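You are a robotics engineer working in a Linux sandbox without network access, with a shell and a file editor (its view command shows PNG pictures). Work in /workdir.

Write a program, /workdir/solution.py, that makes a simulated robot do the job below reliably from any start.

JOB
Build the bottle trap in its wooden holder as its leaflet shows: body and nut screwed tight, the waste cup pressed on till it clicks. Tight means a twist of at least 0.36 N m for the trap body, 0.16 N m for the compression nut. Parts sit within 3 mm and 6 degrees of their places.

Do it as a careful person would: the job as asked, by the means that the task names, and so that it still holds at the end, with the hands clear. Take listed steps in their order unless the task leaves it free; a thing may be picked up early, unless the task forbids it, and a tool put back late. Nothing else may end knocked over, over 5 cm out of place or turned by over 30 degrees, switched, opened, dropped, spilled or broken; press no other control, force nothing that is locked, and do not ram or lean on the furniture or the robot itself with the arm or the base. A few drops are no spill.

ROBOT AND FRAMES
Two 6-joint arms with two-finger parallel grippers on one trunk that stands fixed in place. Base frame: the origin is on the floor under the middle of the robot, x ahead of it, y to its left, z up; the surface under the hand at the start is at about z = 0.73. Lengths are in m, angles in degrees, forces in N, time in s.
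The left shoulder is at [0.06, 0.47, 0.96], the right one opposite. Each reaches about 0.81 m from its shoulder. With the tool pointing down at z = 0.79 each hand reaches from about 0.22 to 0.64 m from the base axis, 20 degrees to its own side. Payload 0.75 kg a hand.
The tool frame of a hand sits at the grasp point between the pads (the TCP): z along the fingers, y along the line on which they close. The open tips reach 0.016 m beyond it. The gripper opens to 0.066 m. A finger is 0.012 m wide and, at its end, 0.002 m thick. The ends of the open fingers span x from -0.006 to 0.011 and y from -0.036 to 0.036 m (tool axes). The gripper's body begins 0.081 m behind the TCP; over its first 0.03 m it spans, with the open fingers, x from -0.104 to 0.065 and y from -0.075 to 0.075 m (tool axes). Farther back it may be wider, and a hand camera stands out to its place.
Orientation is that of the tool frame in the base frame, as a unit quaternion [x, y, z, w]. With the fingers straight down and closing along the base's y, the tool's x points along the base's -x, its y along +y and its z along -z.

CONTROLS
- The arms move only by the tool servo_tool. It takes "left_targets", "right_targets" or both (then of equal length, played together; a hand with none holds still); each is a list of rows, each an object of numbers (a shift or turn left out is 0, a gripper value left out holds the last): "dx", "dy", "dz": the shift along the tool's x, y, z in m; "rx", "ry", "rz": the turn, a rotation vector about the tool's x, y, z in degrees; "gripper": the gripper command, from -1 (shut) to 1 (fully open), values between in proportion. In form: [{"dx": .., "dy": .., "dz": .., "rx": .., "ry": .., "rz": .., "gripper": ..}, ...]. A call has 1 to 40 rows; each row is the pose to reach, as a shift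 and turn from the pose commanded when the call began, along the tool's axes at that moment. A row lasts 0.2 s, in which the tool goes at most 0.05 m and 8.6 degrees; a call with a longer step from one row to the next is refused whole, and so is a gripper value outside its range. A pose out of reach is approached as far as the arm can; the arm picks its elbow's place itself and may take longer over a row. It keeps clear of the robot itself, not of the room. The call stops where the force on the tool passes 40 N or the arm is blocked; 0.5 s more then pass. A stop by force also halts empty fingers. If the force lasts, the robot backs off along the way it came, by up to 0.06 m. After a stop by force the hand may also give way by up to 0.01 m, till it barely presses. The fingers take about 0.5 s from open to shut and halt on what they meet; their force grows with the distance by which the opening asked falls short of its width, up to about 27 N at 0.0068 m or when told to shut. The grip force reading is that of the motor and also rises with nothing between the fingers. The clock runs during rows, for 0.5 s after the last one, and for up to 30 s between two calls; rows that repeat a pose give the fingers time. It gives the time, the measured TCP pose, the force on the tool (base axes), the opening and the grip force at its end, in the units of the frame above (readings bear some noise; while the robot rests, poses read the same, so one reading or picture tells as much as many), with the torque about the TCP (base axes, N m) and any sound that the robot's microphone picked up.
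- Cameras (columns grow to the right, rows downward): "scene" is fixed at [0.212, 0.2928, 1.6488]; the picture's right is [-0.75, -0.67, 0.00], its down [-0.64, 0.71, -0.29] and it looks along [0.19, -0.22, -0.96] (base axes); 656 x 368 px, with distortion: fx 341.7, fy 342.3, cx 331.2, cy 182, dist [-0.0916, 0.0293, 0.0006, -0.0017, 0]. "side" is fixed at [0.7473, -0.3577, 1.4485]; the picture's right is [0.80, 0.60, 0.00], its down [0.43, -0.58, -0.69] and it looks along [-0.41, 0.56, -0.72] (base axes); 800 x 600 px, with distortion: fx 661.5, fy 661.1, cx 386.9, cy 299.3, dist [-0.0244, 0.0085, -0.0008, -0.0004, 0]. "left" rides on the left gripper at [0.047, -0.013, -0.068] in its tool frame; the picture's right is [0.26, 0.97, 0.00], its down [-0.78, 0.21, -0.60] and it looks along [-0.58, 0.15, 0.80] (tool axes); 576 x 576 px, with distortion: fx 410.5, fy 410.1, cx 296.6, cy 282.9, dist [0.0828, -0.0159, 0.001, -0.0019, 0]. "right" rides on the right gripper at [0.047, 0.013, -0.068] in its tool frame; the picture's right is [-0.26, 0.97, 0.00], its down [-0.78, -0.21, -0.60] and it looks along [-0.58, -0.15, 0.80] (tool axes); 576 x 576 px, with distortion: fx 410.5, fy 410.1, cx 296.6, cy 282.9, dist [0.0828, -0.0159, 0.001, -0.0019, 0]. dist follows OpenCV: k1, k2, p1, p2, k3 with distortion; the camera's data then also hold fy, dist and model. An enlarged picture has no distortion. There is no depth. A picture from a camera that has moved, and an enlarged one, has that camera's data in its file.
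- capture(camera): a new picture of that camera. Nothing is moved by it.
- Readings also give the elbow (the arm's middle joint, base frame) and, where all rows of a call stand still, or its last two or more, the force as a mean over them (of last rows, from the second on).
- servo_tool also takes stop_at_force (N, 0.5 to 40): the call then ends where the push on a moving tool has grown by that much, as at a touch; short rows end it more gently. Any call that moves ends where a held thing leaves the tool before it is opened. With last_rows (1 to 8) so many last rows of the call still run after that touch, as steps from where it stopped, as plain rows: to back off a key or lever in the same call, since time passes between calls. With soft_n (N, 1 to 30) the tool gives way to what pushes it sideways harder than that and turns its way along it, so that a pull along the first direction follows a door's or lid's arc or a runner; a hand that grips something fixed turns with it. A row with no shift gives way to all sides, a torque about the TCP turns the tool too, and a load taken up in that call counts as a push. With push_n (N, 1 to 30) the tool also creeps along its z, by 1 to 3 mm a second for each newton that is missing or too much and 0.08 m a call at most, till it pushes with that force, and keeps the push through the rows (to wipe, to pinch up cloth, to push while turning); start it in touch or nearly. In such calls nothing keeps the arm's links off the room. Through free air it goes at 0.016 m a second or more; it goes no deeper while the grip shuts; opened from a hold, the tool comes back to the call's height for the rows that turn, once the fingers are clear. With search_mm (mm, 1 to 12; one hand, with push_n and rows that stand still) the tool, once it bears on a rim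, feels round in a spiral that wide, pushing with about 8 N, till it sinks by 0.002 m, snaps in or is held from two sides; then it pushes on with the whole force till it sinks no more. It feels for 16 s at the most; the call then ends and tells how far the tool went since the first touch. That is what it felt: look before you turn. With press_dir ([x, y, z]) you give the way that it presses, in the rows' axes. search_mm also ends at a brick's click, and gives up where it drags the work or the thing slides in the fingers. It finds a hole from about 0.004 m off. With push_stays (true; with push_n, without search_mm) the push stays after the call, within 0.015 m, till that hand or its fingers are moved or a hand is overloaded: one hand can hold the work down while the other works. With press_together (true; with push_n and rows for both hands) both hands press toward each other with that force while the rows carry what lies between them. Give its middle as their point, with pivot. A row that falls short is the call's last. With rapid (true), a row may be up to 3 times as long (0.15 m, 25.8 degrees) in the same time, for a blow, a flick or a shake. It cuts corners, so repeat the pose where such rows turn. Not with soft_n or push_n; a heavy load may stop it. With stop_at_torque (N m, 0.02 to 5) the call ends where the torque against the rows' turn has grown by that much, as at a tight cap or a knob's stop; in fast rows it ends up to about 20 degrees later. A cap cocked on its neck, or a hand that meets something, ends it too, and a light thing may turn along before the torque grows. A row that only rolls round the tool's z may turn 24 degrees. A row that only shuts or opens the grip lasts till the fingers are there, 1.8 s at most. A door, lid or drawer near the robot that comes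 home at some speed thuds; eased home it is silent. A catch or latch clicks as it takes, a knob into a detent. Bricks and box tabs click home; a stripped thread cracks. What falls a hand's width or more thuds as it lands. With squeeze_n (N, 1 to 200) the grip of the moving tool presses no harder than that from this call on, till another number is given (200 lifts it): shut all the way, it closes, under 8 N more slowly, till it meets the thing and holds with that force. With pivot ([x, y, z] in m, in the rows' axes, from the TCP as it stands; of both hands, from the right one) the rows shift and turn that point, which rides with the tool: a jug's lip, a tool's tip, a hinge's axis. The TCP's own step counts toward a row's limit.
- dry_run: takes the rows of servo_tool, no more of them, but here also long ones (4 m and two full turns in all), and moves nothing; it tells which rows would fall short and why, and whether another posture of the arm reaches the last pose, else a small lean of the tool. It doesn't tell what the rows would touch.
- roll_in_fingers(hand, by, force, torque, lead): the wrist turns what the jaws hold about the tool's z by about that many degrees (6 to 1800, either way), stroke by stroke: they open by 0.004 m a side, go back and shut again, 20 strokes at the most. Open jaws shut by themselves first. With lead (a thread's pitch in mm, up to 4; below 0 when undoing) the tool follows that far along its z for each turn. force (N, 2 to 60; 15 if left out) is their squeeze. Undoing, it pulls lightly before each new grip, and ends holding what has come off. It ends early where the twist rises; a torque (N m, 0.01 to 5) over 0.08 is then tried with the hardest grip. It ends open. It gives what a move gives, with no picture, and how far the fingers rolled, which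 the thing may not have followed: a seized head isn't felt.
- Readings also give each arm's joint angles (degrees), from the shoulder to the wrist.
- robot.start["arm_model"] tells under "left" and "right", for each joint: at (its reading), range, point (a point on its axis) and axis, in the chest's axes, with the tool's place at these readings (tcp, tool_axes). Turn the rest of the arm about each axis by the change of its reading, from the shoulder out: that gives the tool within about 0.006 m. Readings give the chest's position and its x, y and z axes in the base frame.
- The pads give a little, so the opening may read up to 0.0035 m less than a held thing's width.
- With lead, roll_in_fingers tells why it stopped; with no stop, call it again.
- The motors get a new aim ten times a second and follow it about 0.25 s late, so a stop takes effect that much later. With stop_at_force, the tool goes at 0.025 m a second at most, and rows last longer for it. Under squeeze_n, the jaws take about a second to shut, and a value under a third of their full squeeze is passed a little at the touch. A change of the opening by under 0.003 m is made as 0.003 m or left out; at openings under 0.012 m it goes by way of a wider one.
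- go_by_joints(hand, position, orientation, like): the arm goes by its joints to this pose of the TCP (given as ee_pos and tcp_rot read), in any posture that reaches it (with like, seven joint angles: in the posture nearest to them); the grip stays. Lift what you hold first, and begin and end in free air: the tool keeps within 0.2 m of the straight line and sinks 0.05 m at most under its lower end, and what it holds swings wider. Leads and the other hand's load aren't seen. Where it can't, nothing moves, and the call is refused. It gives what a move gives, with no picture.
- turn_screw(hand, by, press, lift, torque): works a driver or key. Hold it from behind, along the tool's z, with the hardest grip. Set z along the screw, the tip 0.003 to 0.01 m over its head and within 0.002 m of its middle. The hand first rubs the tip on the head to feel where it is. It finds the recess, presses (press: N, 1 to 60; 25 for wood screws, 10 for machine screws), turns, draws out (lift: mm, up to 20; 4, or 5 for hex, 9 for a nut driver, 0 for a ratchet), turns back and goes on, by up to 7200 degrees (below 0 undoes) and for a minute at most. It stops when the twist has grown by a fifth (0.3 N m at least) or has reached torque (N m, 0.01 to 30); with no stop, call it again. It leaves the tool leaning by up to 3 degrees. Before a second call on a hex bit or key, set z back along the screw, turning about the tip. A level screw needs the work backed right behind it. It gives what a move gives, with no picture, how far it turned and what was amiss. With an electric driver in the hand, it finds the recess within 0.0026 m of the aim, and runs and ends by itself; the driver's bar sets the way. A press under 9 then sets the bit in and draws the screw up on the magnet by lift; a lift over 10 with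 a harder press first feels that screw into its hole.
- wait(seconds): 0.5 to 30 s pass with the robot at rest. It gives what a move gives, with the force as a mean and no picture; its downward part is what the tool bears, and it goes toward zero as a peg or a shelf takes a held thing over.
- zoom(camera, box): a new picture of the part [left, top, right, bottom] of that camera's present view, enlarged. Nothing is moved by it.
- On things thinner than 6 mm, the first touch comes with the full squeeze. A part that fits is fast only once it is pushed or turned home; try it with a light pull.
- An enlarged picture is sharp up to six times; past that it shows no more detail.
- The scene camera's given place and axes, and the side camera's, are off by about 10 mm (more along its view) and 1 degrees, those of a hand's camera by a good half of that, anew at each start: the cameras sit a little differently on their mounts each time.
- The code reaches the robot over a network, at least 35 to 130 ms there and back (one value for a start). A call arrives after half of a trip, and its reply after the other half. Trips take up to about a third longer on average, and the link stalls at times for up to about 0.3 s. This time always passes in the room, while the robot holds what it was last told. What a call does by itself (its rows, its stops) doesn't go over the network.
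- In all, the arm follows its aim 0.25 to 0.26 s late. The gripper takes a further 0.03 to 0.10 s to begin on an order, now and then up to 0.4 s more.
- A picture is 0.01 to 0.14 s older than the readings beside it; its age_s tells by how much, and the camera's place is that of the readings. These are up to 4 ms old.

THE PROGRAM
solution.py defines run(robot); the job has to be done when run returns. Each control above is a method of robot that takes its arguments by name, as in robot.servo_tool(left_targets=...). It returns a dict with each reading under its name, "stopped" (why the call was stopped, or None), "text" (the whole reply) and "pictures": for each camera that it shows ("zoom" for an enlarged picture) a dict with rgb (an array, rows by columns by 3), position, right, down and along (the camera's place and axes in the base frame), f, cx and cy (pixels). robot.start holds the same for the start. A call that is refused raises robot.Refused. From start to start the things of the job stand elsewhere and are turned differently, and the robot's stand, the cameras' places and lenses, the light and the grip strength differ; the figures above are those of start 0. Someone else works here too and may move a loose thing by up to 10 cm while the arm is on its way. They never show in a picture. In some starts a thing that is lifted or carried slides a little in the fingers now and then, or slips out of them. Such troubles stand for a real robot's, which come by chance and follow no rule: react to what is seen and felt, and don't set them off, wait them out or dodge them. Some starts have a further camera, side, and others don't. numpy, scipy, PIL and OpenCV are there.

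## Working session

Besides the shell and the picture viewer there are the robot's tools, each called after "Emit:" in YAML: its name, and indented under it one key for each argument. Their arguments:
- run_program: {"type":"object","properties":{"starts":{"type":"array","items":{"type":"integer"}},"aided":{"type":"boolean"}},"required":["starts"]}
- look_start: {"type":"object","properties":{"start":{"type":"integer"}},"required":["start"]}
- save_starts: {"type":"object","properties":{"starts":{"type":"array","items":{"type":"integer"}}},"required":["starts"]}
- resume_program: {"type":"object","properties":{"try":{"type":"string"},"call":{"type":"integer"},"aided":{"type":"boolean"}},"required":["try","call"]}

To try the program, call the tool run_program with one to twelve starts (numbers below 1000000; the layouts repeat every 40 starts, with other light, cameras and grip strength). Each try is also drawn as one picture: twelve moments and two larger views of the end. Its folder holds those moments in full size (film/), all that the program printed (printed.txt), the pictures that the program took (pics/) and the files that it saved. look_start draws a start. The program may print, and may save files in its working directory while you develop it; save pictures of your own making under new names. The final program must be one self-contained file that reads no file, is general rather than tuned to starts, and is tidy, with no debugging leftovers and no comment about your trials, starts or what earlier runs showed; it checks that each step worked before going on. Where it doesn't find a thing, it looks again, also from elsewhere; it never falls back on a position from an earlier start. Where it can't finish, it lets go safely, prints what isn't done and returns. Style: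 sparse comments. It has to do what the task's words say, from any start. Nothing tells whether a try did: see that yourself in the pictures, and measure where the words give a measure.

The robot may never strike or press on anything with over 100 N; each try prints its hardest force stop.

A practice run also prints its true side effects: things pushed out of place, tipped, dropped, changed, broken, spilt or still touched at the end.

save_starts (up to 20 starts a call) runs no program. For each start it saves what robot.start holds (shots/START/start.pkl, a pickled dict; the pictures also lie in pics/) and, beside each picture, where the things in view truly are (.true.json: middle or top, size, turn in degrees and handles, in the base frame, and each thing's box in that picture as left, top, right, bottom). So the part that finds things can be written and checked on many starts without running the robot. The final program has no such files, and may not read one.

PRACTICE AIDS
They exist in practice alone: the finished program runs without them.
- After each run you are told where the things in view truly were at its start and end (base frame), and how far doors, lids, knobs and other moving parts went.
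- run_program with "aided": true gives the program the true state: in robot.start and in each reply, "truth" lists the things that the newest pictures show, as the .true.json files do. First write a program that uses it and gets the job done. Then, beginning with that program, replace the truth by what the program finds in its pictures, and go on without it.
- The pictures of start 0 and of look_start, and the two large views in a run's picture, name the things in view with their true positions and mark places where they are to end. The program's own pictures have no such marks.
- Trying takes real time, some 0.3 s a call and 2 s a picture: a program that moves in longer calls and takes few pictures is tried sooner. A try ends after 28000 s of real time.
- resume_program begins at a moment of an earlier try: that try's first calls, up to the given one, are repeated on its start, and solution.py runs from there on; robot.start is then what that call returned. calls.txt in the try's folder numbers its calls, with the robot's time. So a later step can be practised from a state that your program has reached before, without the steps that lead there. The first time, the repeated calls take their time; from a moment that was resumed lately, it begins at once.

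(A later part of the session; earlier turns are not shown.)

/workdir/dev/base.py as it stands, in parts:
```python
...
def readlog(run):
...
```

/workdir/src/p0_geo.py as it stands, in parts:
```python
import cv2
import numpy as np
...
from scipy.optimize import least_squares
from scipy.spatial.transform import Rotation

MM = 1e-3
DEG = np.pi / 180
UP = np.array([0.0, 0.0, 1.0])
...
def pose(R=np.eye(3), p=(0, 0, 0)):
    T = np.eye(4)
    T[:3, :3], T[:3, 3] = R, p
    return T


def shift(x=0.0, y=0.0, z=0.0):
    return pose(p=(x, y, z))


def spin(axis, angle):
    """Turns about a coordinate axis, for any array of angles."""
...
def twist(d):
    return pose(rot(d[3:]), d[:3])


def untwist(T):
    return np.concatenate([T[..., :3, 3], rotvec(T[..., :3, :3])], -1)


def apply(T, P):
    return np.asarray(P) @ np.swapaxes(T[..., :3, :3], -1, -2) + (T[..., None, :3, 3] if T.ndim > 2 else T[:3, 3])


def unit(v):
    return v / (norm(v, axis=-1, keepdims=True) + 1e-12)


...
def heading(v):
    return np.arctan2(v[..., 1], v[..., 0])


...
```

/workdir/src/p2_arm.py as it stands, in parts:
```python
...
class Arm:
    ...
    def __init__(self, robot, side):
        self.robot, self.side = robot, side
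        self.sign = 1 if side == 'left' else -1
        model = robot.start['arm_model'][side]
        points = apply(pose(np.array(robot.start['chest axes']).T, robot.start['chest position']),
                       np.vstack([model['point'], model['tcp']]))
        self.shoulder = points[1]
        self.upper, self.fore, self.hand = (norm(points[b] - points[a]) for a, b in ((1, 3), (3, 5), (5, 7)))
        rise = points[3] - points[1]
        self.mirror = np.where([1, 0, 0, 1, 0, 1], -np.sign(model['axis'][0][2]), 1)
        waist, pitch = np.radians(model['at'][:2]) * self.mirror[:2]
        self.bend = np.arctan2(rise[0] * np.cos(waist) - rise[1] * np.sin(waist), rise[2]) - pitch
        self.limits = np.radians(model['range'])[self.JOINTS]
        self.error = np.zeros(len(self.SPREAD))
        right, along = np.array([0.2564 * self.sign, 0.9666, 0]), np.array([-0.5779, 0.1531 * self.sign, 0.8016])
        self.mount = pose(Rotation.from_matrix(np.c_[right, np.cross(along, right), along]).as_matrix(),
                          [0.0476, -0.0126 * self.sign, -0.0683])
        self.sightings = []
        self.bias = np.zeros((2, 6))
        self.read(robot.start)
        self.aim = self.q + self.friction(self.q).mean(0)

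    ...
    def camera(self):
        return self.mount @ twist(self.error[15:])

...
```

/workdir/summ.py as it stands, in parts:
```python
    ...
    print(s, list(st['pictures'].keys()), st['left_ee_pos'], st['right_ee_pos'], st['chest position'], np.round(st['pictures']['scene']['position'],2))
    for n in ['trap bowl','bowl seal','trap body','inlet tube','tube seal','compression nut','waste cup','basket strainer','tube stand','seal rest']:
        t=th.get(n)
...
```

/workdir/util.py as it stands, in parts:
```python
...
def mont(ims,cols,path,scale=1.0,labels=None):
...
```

```bash
cd /workdir/src; cat > p1_vision.py <<'E'
from p0_geo import *


# ------------------------------------------------------------------ shapes
# Sizes are given in mm. A shape is a list of solids; each yields edge points and blocks rays.

def along(segments, step):
    points, tangents = [np.zeros((0, 3))], [np.zeros((0, 3))]
    for p, q in segments:
        count = max(1, int(norm(q - p) / step))
        points.append(p + (np.arange(count)[:, None] + 0.5) / count * (q - p))
        tangents.append(np.tile(unit(q - p), (count, 1)))
    return np.vstack(points), np.vstack(tangents)


class Lathe:
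    """A turned solid: its (r, z) outline and the rings of it that show as edges."""

    CELL = 0.2 * MM

    def __init__(self, outline, rings, frame=np.eye(4)):
        self.outline, self.rings, self.frame = np.array(outline) * MM, np.array(rings) * MM, frame
        self.radius, self.top = self.outline.max(0)
        self.bottom = self.outline[:, 1].min()
        cells = (self.outline - [0, self.bottom - MM]) / self.CELL
        section = np.zeros((int(cells[:, 1].max()) + 6, int(cells[:, 0].max()) + 6), np.uint8)
        cv2.fillPoly(section, [np.round(cells * 16).astype(np.int32)], 1, shift=4)
        self.section = cv2.erode(section, np.ones((5, 5), np.uint8)).astype(bool)

    def edges(self, eye, step):
        eye, sides = apply(inv(self.frame), eye), []
        for (r0, z0), (r1, z1) in zip(self.outline[:-1], self.outline[1:]):
            if z1 - z0 > 2.5 * MM and r0 > 0:
                cosine = (r0 + (r1 - r0) / (z1 - z0) * (eye[2] - z0)) / (norm(eye[:2]) + 1e-9)
                if abs(cosine) < 1:
                    for a in heading(eye) + np.array([-1, 1]) * np.arccos(cosine):
                        out = np.array([np.cos(a), np.sin(a), 0])
                        sides.append((r0 * out + z0 * UP, r1 * out + z1 * UP))
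        points, tangents = ([part] for part in along(sides, step))
        for r, z in self.rings:
            a = np.linspace(0, 2 * np.pi, max(12, int(2 * np.pi * r / step)), endpoint=False)
            points.append(np.c_[r * np.cos(a), r * np.sin(a), 0 * a + z])
            tangents.append(np.c_[-np.sin(a), np.cos(a), 0 * a])
        return apply(self.frame, np.vstack(points)), np.vstack(tangents) @ self.frame[:3, :3].T

    def blocks(self, P, eye):
        back = inv(self.frame)
        P, eye = apply(back, P), apply(back, eye)
        ray, size = unit(eye - P), np.hypot(self.radius, (self.top - self.bottom) / 2)
        to_middle = (self.top + self.bottom) / 2 * UP - P
        closest = (to_middle * ray).sum(1)
        near = norm(to_middle - closest[:, None] * ray, axis=1) < size
        t = np.maximum(closest[near] - size, 0)[:, None] + np.arange(0, 2 * size, 0.8 * MM)
        X = P[near, None] + ray[near, None] * t[..., None]
        row = np.clip(((X[..., 2] - self.bottom + MM) / self.CELL + 0.5).astype(int), 0, len(self.section) - 1)
        column = (np.hypot(X[..., 0], X[..., 1]) / self.CELL + 0.5).astype(int)
        near[near] = self.section[row, np.minimum(column, self.section.shape[1] - 1)].any(1)
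        return near

    def corners(self):
        a = np.arange(16) * np.pi / 8
        return apply(self.frame, np.vstack([np.c_[r * np.cos(a), r * np.sin(a), 0 * a + z] for r, z in self.outline]))


class Block:
    """The convex solid round some points (or none), with straight edges."""

    def __init__(self, points, segments=()):
        self.points, self.segments = np.reshape(points, (-1, 3)) * MM, np.array(segments) * MM
        self.faces = ConvexHull(self.points).equations if len(self.points) else np.array([[0, 0, 0, 1.0]])

    def edges(self, eye, step):
        return along(self.segments, step)

    def blocks(self, P, eye):
        a, b = (X @ self.faces[:, :3].T + self.faces[:, 3] + 0.3 * MM for X in (P, eye))
        t = a / (a - b + 1e-12)
        return ~((a > 0) & (b > 0)).any(1) & (np.where(a > 0, t, 0).max(1) < np.where(b > 0, t, 1).min(1))

    def corners(self):
        return self.points


def prism(polygon, bottom, top, shown='t', solid=True):
    """shown: edges at the (t)op, at the (b)ottom and (v)ertical ones."""
    low, high = (np.c_[polygon, np.full(len(polygon), z)] for z in (bottom, top))
    edges = {'t': zip(high, np.roll(high, 1, 0)), 'b': zip(low, np.roll(low, 1, 0)), 'v': zip(low, high)}
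    return Block(np.vstack([low, high]) if solid else [], [edge for kind in shown for edge in edges[kind]])


def hexagon(radius):
    a = np.arange(6) * np.pi / 3
    return radius * np.c_[np.cos(a), np.sin(a)]


def oblong(x, y):
    return [(x, -y), (x, y), (-x, y), (-x, -y)]


def ring(inner, outer, height):
    outline = [(inner, 0.8), (inner + 0.8, 0), (outer - 0.5, 0), (outer, 0.5), (outer, height - 0.5),
               (outer - 0.5, height), (inner + 0.8, height), (inner, height - 0.8)]
    return [Lathe(outline, [outline[k] for k in (0, 3, 4, 7)])]


def finger_outline(width):
    segments = []
    for side in (-1, 1):
        y = width / MM / 2 - 0.2
        segments += [((-1.5, side * (y + 0.1), 12.4), (-13.3, side * (y + 3.36), -20)),
                     ((-0.5, side * y, 13.3), (7.8, side * y, 13.3)),
                     ((8.7, side * (y + 2.3), 12.4), (13.1, side * (y + 12.2), -10))]
    return [Block([], segments)]


def finger_solids(width):
    """The fingers with some margin, for what they hide."""
    y = width / MM / 2
    return [Block([(x, side * (y + out), z) for z, xs, outs in ((15, (-2.5, 10), (-1.2, 3)), (-45, (-24, 22), (4, 32)))
                   for x in xs for out in outs]) for side in (-1, 1)]


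SHAPES = {
    'holder': [prism(oblong(54.95, 54.95), 0, 8), prism(hexagon(23.74), 10, 24, solid=False),
               Lathe([(0, 8), (41.8, 8), (41.8, 24), (0, 24)], [(41.8, 8), (41.8, 24)])]
    + [Lathe([(0, 8), (3.6, 8), (3.6, 8.5), (0, 8.5)], [(3.6, 8.5)], shift(x * MM, y * MM)) for x, y in oblong(45, 45)],
    'bowl': [Lathe([(0, 20.4), (27.15, 20.4), (27.15, 39.8), (29, 39.8), (29, 43.8), (24.5, 43.8), (24.5, 58.8),
                    (23.4, 60), (21, 60), (21, 23), (0, 23)],
                   [(27.15, 20.4), (29, 39.8), (29, 43.8), (24.5, 58.8), (23.4, 60), (21, 60)]),
             prism(hexagon(23.2), 0, 20.4, 'bv')],
    'bowl seal': ring(25.2, 29.5, 4),
    'body': [Lathe([(26.5, 0), (28.8, 0), (28.8, 61.5), (25.5, 65), (21, 65), (21, 79), (20, 80), (17, 80), (17, 62),
                    (25.3, 62), (25.3, 1.2)], [(28.8, 0), (25.3, 1.2), (28.8, 61.5), (25.5, 65), (20.6, 79.5), (17, 80)]),
             Lathe([(14, 26), (16.8, 26), (16.8, 52), (14, 52)], [(16.8, 52), (14, 52)],
                   shift(z=42 * MM) @ spin(1, np.pi / 2))],
    'tube': [Lathe([(12.75, 0), (16, 0), (16, 66), (20, 66), (20, 68.1), (16, 68.1), (16, 104.6), (15.6, 105),
                    (12.75, 105)], [(16, 0.5), (20, 66), (20, 68.1), (16, 68.1), (16, 104.6), (12.75, 105)])],
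    'tube seal': ring(16.4, 20.5, 6),
    'nut': [Lathe([(22, 0), (26.7, 0), (26.7, 23.4), (26.2, 24), (16.5, 24), (16.5, 21), (22, 21)],
                  [(26.7, 0.3), (26.4, 23.8), (16.5, 24), (16.5, 21)])],
    'cup': [Lathe([(16, 0), (19.5, 0), (19.5, 15), (27.9, 20.85), (27.9, 36), (30, 37), (30, 39), (25.8, 39),
                   (24.9, 23), (12, 17), (16, 17)], [(19.5, 0), (27.9, 20.85), (30, 39), (25.8, 39), (24.9, 23)])],
    'strainer': [Lathe([(0, 0), (23.5, 2.5), (23.5, 8.65), (2.9, 8.65), (2.9, 19.1), (6.85, 19.1), (6.85, 27.8),
                        (5.5, 28.8), (0, 28.8)], [(23.5, 2.5), (23.5, 8.65), (6.85, 19.1), (5.5, 28.8)])],
}


# ------------------------------------------------------------------ vision

class View:
    """An undistorted picture, its camera's pose, and the things (shape, pose) that may hide others in it."""

    def __init__(self, picture, camera=None, screens=()):
        given = Rotation.from_matrix(np.c_[picture['right'], picture['down'], picture['along']]).as_matrix()
        self.given = pose(given, picture['position'])
        self.camera = self.given if camera is None else camera
        self.screens = list(screens)
        self.f, self.centre, rgb = float(picture['f']), np.array([picture['cx'], picture['cy']]), picture['rgb']
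        self.size = np.array(rgb.shape[1::-1])
        self.valid = np.ones(rgb.shape[:2], np.uint8)
        if 'dist' in picture:
            lens, plain = (np.array([[self.f, 0, self.centre[0]], [0, fy, self.centre[1]], [0, 0, 1]])
                           for fy in (picture['fy'], self.f))
            maps = cv2.initUndistortRectifyMap(lens, np.array(picture['dist'], float), None, plain,
                                               rgb.shape[1::-1], cv2.CV_32FC1)
            rgb = cv2.remap(rgb, *maps, cv2.INTER_CUBIC, borderMode=cv2.BORDER_REPLICATE)
            self.valid = cv2.remap(self.valid, *maps, cv2.INTER_NEAREST)
        self.valid = cv2.erode(self.valid, np.ones((7, 7), np.uint8), borderValue=0)
        self.rgb = rgb
        r, g, b = np.moveaxis(np.log(cv2.GaussianBlur(rgb.astype(np.float32), (0, 0), 0.8) + 25), 2, 0)
        self.tones = np.dstack([(r + g + b) / 3, r - b, g - (r + b) / 2])

    @property
    def eye(self):
        return self.camera[:3, 3]

    def pixels(self, P):
        X = apply(inv(self.camera), P)
        return X[..., :2] / np.maximum(X[..., 2:], 1e-3) * self.f + self.centre

    def rays(self, pixels):
        uv = (np.asarray(pixels) - self.centre) / self.f
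        return unit(np.concatenate([uv, np.ones_like(uv[..., :1])], -1)) @ self.camera[:3, :3].T

    def shows(self, P):
        u = np.clip(self.pixels(P), 0, self.size - 1).astype(int)
        return self.valid[u[..., 1], u[..., 0]] > 0

    def outline(self, shape, T, spacing=5):
        """The points and tangents of a thing's edges that this view should show."""
        eye = apply(inv(T), self.eye)
        step = max(spacing * norm(eye) / self.f, 0.8 * MM)
        P, D = (np.vstack(column) for column in zip(*(solid.edges(eye, step) for solid in shape)))
        P, D = apply(T, P), D @ T[:3, :3].T
        seen = self.shows(P)
        for solids, place in [(shape, T)] + self.screens:
            back = inv(place)
            for solid in solids:
                seen[seen] = ~solid.blocks(apply(back, P[seen]), apply(back, self.eye))
        return P[seen], D[seen]

    def scan(self, P, D, reach):
        """Looks across each edge point: the pixel shift per metre, the offsets of edges found, and their strengths."""
        u = self.pixels(P)
        tangent = unit(self.pixels(P + 1e-4 * D) - u)
        normal = np.c_[-tangent[:, 1], tangent[:, 0]]
        steps = np.arange(-reach - 1, reach + 1.01, 0.5)
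        profile = 0
        for aside in (-2, 0, 2):
            at = (u[:, None] + normal[:, None] * steps[:, None] + aside * tangent[:, None]).astype(np.float32)
            profile += cv2.remap(self.tones, at[..., 0], at[..., 1], cv2.INTER_CUBIC, borderMode=cv2.BORDER_REPLICATE)
        slope = norm(profile[:, 2:] - profile[:, :-2], axis=2) / 3
        a, b, c = slope[:, :-2], slope[:, 1:-1], slope[:, 2:]
        peak = (b > a) & (b >= c)
        offsets = steps[2:-2] + np.where(peak, 0.25 * (a - c) / np.minimum(a - 2 * b + c, -1e-9), 0)
        X = apply(inv(self.camera), P)
        gain = np.c_[normal, -(normal * X[:, :2]).sum(1) / X[:, 2]] * self.f / X[:, 2:] @ self.camera[:3, :3].T
        return gain, offsets, peak * b ** 2 / (b ** 2 + 0.02 ** 2)


Fit = namedtuple('Fit', 'pose score count information')


def fit(views, shape, T, spread, reaches=(12, 5, 3), prior=None):
    """Moves a shape onto the edges in the views. spread: how unsure its pose is, as a twist in its own axes."""
    prior, stiffness = T if prior is None else prior, np.diag(np.array(spread, float) ** -2)
    for reach in reaches:
        rows = []
        for view in views:
            P, D = view.outline(shape, T)
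            if len(P):
                gain, offsets, strength = view.scan(P, D, reach)
                gain = gain @ T[:3, :3]
                rows.append((np.c_[gain, np.cross(apply(inv(T), P), gain)], offsets, strength))
        if not rows:
            return Fit(T, 0.0, 0, np.zeros((6, 6)))
        J, offsets, strength = (np.vstack(column) for column in zip(*rows))
        so_far, d = untwist(inv(prior) @ T), np.zeros(6)
        for blur in np.geomspace(reach / 2, max(0.6, reach / 6), 8):
            gaps = offsets - (J @ d)[:, None]
            votes = strength * np.exp(-0.5 * (gaps / blur) ** 2)
            total = votes.sum(1)
            weighted = J.T * (0.3 * total / (total + 0.2) / blur ** 2)
            pull = weighted @ ((votes * gaps).sum(1) / (total + 1e-12))
            d += np.linalg.solve(weighted @ J + stiffness, pull - stiffness @ (so_far + d))
        T = T @ twist(d)
    hits = (strength * np.exp(-0.5 * (offsets - (J @ d)[:, None]) ** 2)).max(1)
    return Fit(T, hits.mean(), len(hits), weighted @ J)


def slide(view, shape, T, radius, count=1):
    """The best matches of a shape's outline within so many pixels, as sight lines through its middle."""
    P, D = view.outline(shape, T, 6)
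    if len(P) < 8:
        return T[:3, 3], []
    u = view.pixels(P)
    bins = np.round(heading(view.pixels(P + 1e-4 * D) - u) / np.pi * 12).astype(int) % 12
    tones = cv2.GaussianBlur(view.tones, (0, 0), 1)
    gx, gy = cv2.Sobel(tones, -1, 1, 0) / 8, cv2.Sobel(tones, -1, 0, 1) / 8
    xx, xy, yy = (gx * gx).sum(2), (gx * gy).sum(2), (gy * gy).sum(2)
    votes = np.zeros((2 * radius + 1, 2 * radius + 1), np.float32)
    for k in np.unique(bins):
        c, s = np.float32([np.cos(k * np.pi / 12), np.sin(k * np.pi / 12)])
        across = xx * s * s - 2 * xy * s * c + yy * c * c
        edge = across / (across + 12 * (xx + yy - across) + 0.015 ** 2)
        edge = np.pad(cv2.GaussianBlur(cv2.dilate(edge, np.ones((3, 3))), (0, 0), 1.5), radius)
        for x, y in np.round(u[bins == k]).astype(int):
            votes += edge[y:y + 2 * radius + 1, x:x + 2 * radius + 1]
    middle, rays = P.mean(0), []
    for _ in range(count):
        y, x = np.unravel_index(votes.argmax(), votes.shape)
        rays.append(view.rays(view.pixels(middle) + [x - radius, y - radius]))
        cv2.circle(votes, (int(x), int(y)), 8, 0, -1)
    return middle, rays


def search(view, shape, T, spread, span, level=False, count=3):
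    """Fits a shape that may be up to span away from T, sideways in the view or else on its level."""
    radius = int(span * view.f / norm(T[:3, 3] - view.eye)) + 2
    middle, rays = slide(view, shape, T, radius, count)
    sight, starts = middle - view.eye, [T]
    for ray in rays:
        starts.append(shift(*ray * (sight[2] / ray[2] if level else norm(sight)) - sight) @ T)
    return max((fit([view], shape, S, spread) for S in starts), key=lambda found: found.score)
E
sed -i 's/^import cv2/from collections import namedtuple\n\nimport cv2/; s/^from scipy.spatial.transform/from scipy.spatial import ConvexHull\nfrom scipy.spatial.transform/' p0_geo.py
cat > /workdir/dev/dbg.py <<'E'
import sys; sys.path[:0]=['/workdir','/workdir/src']
from p1_vision import *
from util import mont
np.set_printoptions(precision=2,suppress=True,linewidth=170)
def draw(v,items,k=2,gamma=1):
    im=cv2.resize((255*(v.rgb[...,::-1]/255.)**gamma).astype('u1'),None,fx=k,fy=k,interpolation=cv2.INTER_CUBIC)
    for (shape,T),col in zip(items,[(0,255,0),(0,0,255),(255,0,255),(0,255,255),(255,128,0)]*9):
        for x,y in (v.pixels(v.outline(shape,T)[0])+0.5)*k-0.5: cv2.circle(im,(int(x*16),int(y*16)),14,col,-1,cv2.LINE_AA,4)
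    return im
def crop(v,im,X,rad,out=470):
    k=im.shape[1]/v.size[0]; c=(v.pixels(np.array(X,float))+.5)*k; r=rad*v.f/norm(X-v.eye)*k
    M=np.array([[1,0,r-c[0]],[0,1,r-c[1]]])*out/(2*r)
    return cv2.warpAffine(im,M,(out,out),flags=cv2.INTER_AREA)
def f6(T): 
    d=untwist(T); return np.r_[d[:3]*1e3,d[3:]/DEG]
E
cd /workdir; cat > t.py <<'E'
import sys; sys.path.insert(0,'dev')
from dbg import *; from base import readlog; import time
lg=readlog('009'); Z={}
th={t['name']:t for t in lg[0][3]['truth']}
for n,name,kw,d in lg:
    if name=='note' and 'part' in kw: part=kw['part']
    if name=='zoom': Z.setdefault(part,[]).append(View(d['pictures']['zoom']))
c=np.array(th['trap body']['centre']); Rb=(spin(2,165*DEG)@spin(1,13*DEG)@spin(0,np.pi/2))[:3,:3]
out=[]
for n,key,T in (('trap body','body',pose(Rb,c-Rb@[.0115,0,.04])),('trap bowl','bowl',shift(.604,.145,.73)@spin(2,-22*DEG))):
    for v in Z[n][1:]:
        t=time.time(); f=search(v,SHAPES[key],T,[.005]*3+[.03,.03,.1],.012); print(key,f.score,f.count,f6(inv(T)@f.pose),time.time()-t)
        out.append(crop(v,draw(v,[(SHAPES[key],f.pose)]),apply(f.pose,[.008*(key=='body'),0,.04 if key=='body' else .03]),.055 if key=='body' else .041,600))
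mont(out[:6],3,'v/a.png')
E
python t.py
```

```text
body 0.5490983493895081 513 [-0.94  3.65  0.33  0.08 -0.81  0.59] 0.20718932151794434
body 0.5760776347684686 635 [-1.46  3.08 -1.22  0.04 -1.17  3.03] 0.4171433448791504
body 0.6294257772826231 631 [ 1.57  3.06 -1.15  1.3  -1.35  0.24] 0.21331453323364258
body 0.5965601570739112 654 [ 1.96  3.62 -1.44  0.28 -1.32 -2.32] 0.21255946159362793
bowl 0.6943916476292022 862 [ 1.2  -1.76  3.15 -0.12  0.26 -1.24] 0.2232959270477295
bowl 0.6923791979412458 837 [ 1.87 -4.04  2.83 -0.11 -0.06 -1.31] 0.24594807624816895
bowl 0.6751792900935268 816 [ 0.27 -1.31  2.03 -0.59 -0.62 -1.59] 0.2384049892425537
bowl 0.6875700947070282 917 [ 1.55 -2.16  2.51  0.    0.15 -1.3 ] 0.264021635055542
```

View /workdir/v/a.png

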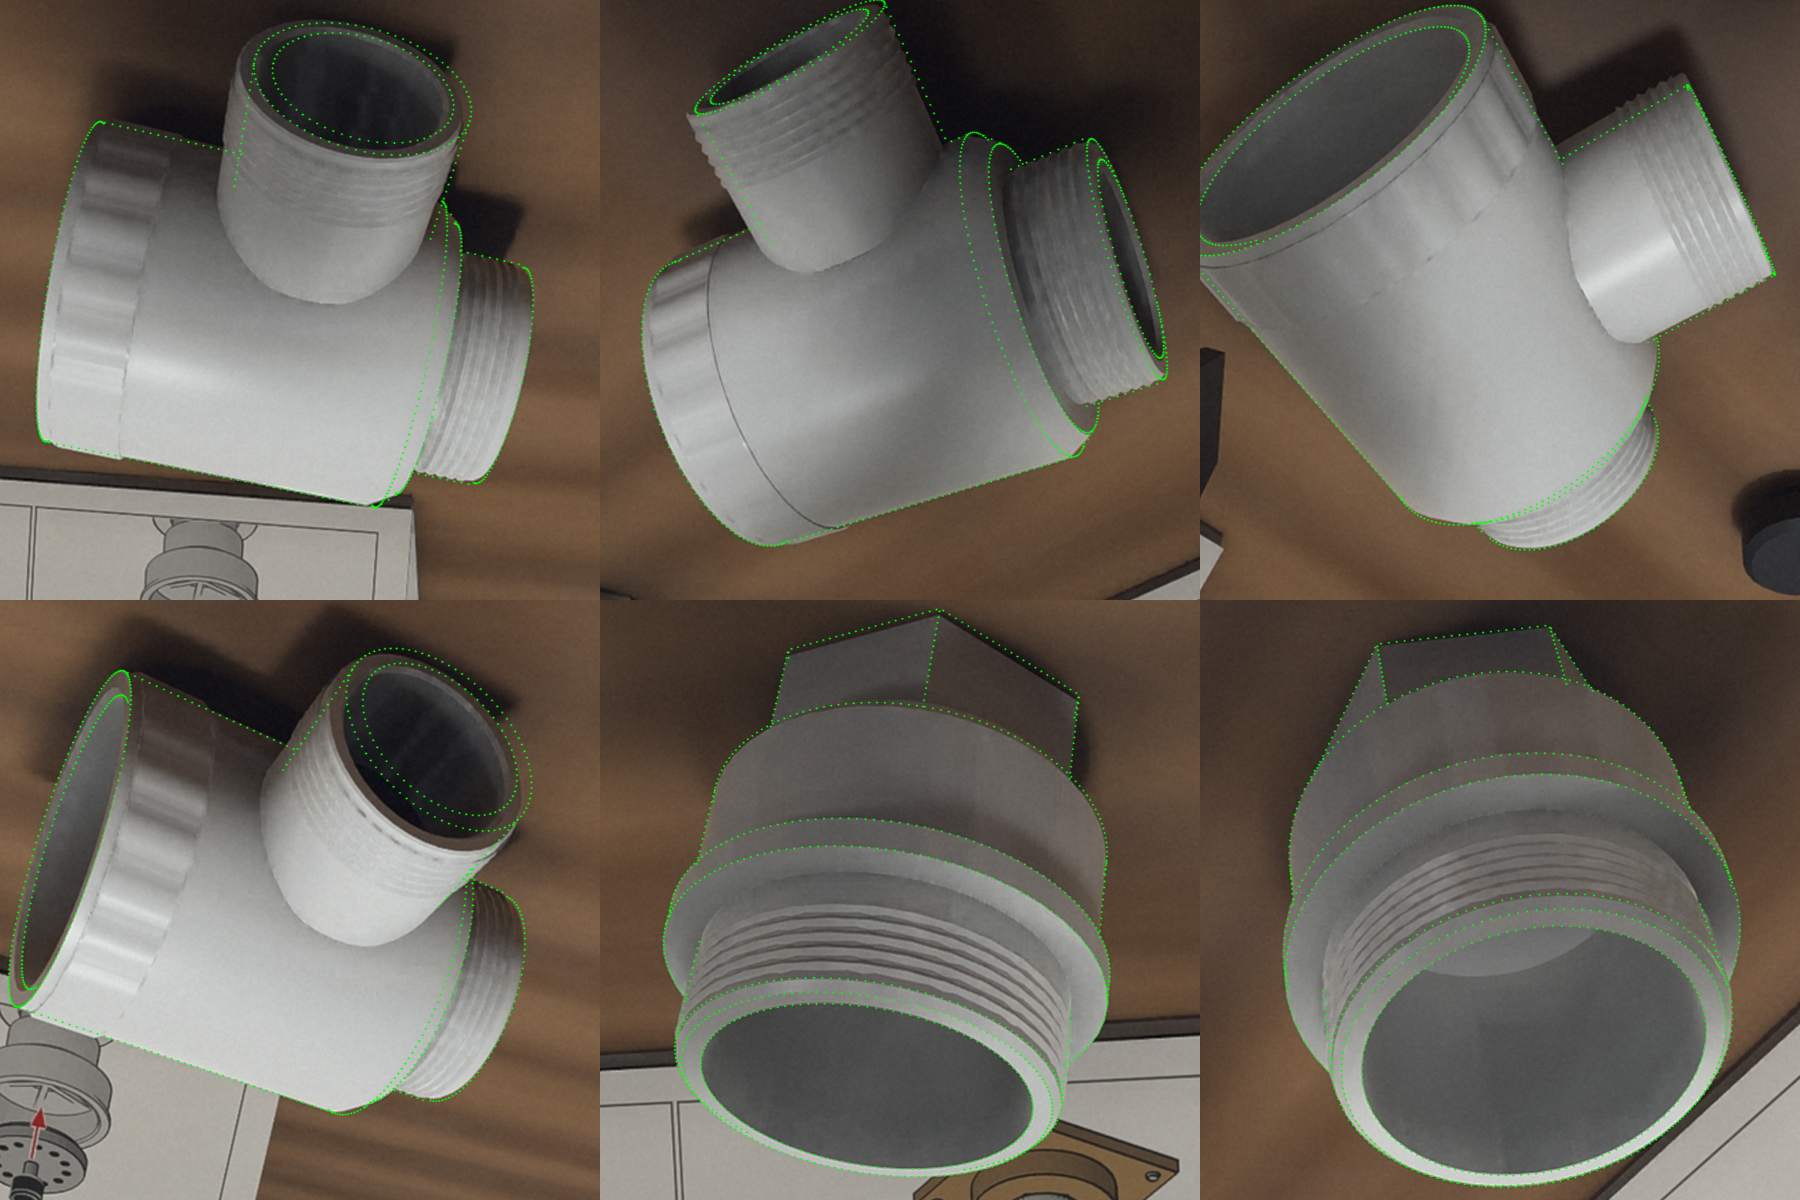

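```bash
cd /workdir; cat > dev/dims.py <<'E'
from dbg import *
def dims(build,p,psig,views,Ts,spread,reaches=(8,6,5,4,3,3,2.5,2.5)):
    p=np.array(p,float); p0=p.copy(); psig=np.array(psig,float)*np.ones(len(p)); Ts=list(Ts); T0=list(Ts); sig=np.array(spread,float)
    def pts(sh,eye,st): return (np.vstack(c) for c in zip(*(s.edges(eye,st) for s in sh)))
    for R in reaches:
        sh=build(p); shs=[build(p+1e-5*np.eye(len(p))[k]) for k in range(len(p))]; items=[]
        for i,v in enumerate(views):
            T=Ts[i]; eye=apply(inv(T),v.eye); st=5*norm(eye)/v.f
            P,D=pts(sh,eye,st); ok=v.shows(apply(T,P))
            for solids,place in [(sh,T)]+v.screens:
                for s in solids: ok[ok]=~s.blocks(apply(inv(place)@T,P[ok]),apply(inv(place),v.eye))
            dP=[]
            for s2 in shs:
                Q,_=pts(s2,eye,st); dP.append((Q-P)[ok]/1e-5 if Q.shape==P.shape else 0*P[ok])
            P,D=P[ok],D[ok]; g,off,resp=v.scan(apply(T,P),D@T[:3,:3].T,R); g=g@T[:3,:3]
            items.append((np.c_[g,np.cross(P,g)],np.array([(g*x).sum(1) for x in dP]).T,off,resp,untwist(inv(T0[i])@T)))
        ds=np.zeros((len(views),6)); dp=np.zeros(len(p))
        for sg in np.geomspace(R/2,max(0.6,R/5),8):
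            S=np.diag(psig**-2); b=-(p+dp-p0)/psig**2; keep=[]; hits=[]
            for (J,K,off,resp,d0),d in zip(items,ds):
                r=off-(J@d+K@dp)[:,None]; w=resp*np.exp(-r*r/(2*sg*sg)); W=w.sum(1); hits.append((resp*np.exp(-r*r/2)).max(1).mean()); r=(w*r).sum(1)/(W+1e-12); W=W/(W+0.2)/sg**2
                A=inv((J.T*W)@J+np.diag(sig**-2)); B=(J.T*W)@K; a=(J.T*W)@r-(d0+d)/sig**2
                S+=(K.T*W)@K-B.T@A@B; b+=(K.T*W)@r-B.T@A@a; keep.append((A,B,a))
            x=np.linalg.solve(S,b); dp+=x
            for i,(A,B,a) in enumerate(keep): ds[i]+=A@(a-B@x)
        p=p+dp; Ts=[T@twist(d) for T,d in zip(Ts,ds)]
    print('p',np.round(p,2).tolist(),'hit',np.round(np.mean(hits),2))
    return p,Ts
E
cat > t.py <<'E'
import sys; sys.path.insert(0,'dev')
from dims import *; from base import readlog; import time
lg=readlog('009'); Z={}
th={t['name']:t for t in lg[0][3]['truth']}
for n,name,kw,d in lg:
    if name=='note' and 'part' in kw: part=kw['part']
    if name=='zoom': Z.setdefault(part,[]).append(View(d['pictures']['zoom']))
c=np.array(th['trap body']['centre']); Rb=(spin(2,165*DEG)@spin(1,13*DEG)@spin(0,np.pi/2))[:3,:3]
def body(p):
    rb,zb,r,z2,rc,z3,rn,rt,rti,ri,zo,ro,L,roi,rot_,r0=p
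    return [Lathe([(ri,0),(r0,0),(rb,1),(rb,zb),(r,zb),(r,z2),(rc,z3),(rn,z3),(rn,79),(rt,80),(rti,80),(rti,62),(ri,62)],[(ri,0),(r0,0),(rb,zb),(r,z2),(rc,z3),(rt,80),(rti,80)]),
            Lathe([(roi,27),(ro,27),(ro,L-1),(rot_,L),(roi,L)],[(rot_,L),(roi,L)],shift(z=zo*MM)@spin(1,np.pi/2))]
p=[29.2,14,28.6,61,25.5,65,21,20.3,17,25.5,40,17,52,14,16.5,28.4]
T=pose(Rb,c-Rb@[.0115,0,.04]); V=Z['trap body']
Ts=[search(v,body(p),T,[.005]*3+[.03,.03,.1],.012).pose for v in V]
p,Ts=dims(body,p,1,V,Ts,[.005]*3+[.02,.02,.1],(12,12,10,8,8,6,6,5,4,4,3,3))
out=[crop(v,draw(v,[(body(p),T)]),apply(T,[.008,0,.04]),.055,600) for v,T in zip(V,Ts)]
for T in Ts: print(T[2]*[1,1,1,1e3])
mont(out[:6],3,'v/a.png')
E
python t.py
```

```text
p [29.66, 13.97, 29.0, 64.19, 26.19, 64.9, 20.88, 19.78, 19.78, 26.03, 39.88, 17.58, 52.13, 15.07, 17.0, 28.93] hit 0.77
[ -0.19   0.98  -0.02 760.82]
[ -0.19   0.98  -0.   762.31]
[ -0.2    0.98  -0.01 761.8 ]
[ -0.18   0.98  -0.02 761.32]
[ -0.19   0.98   0.   761.37]
```

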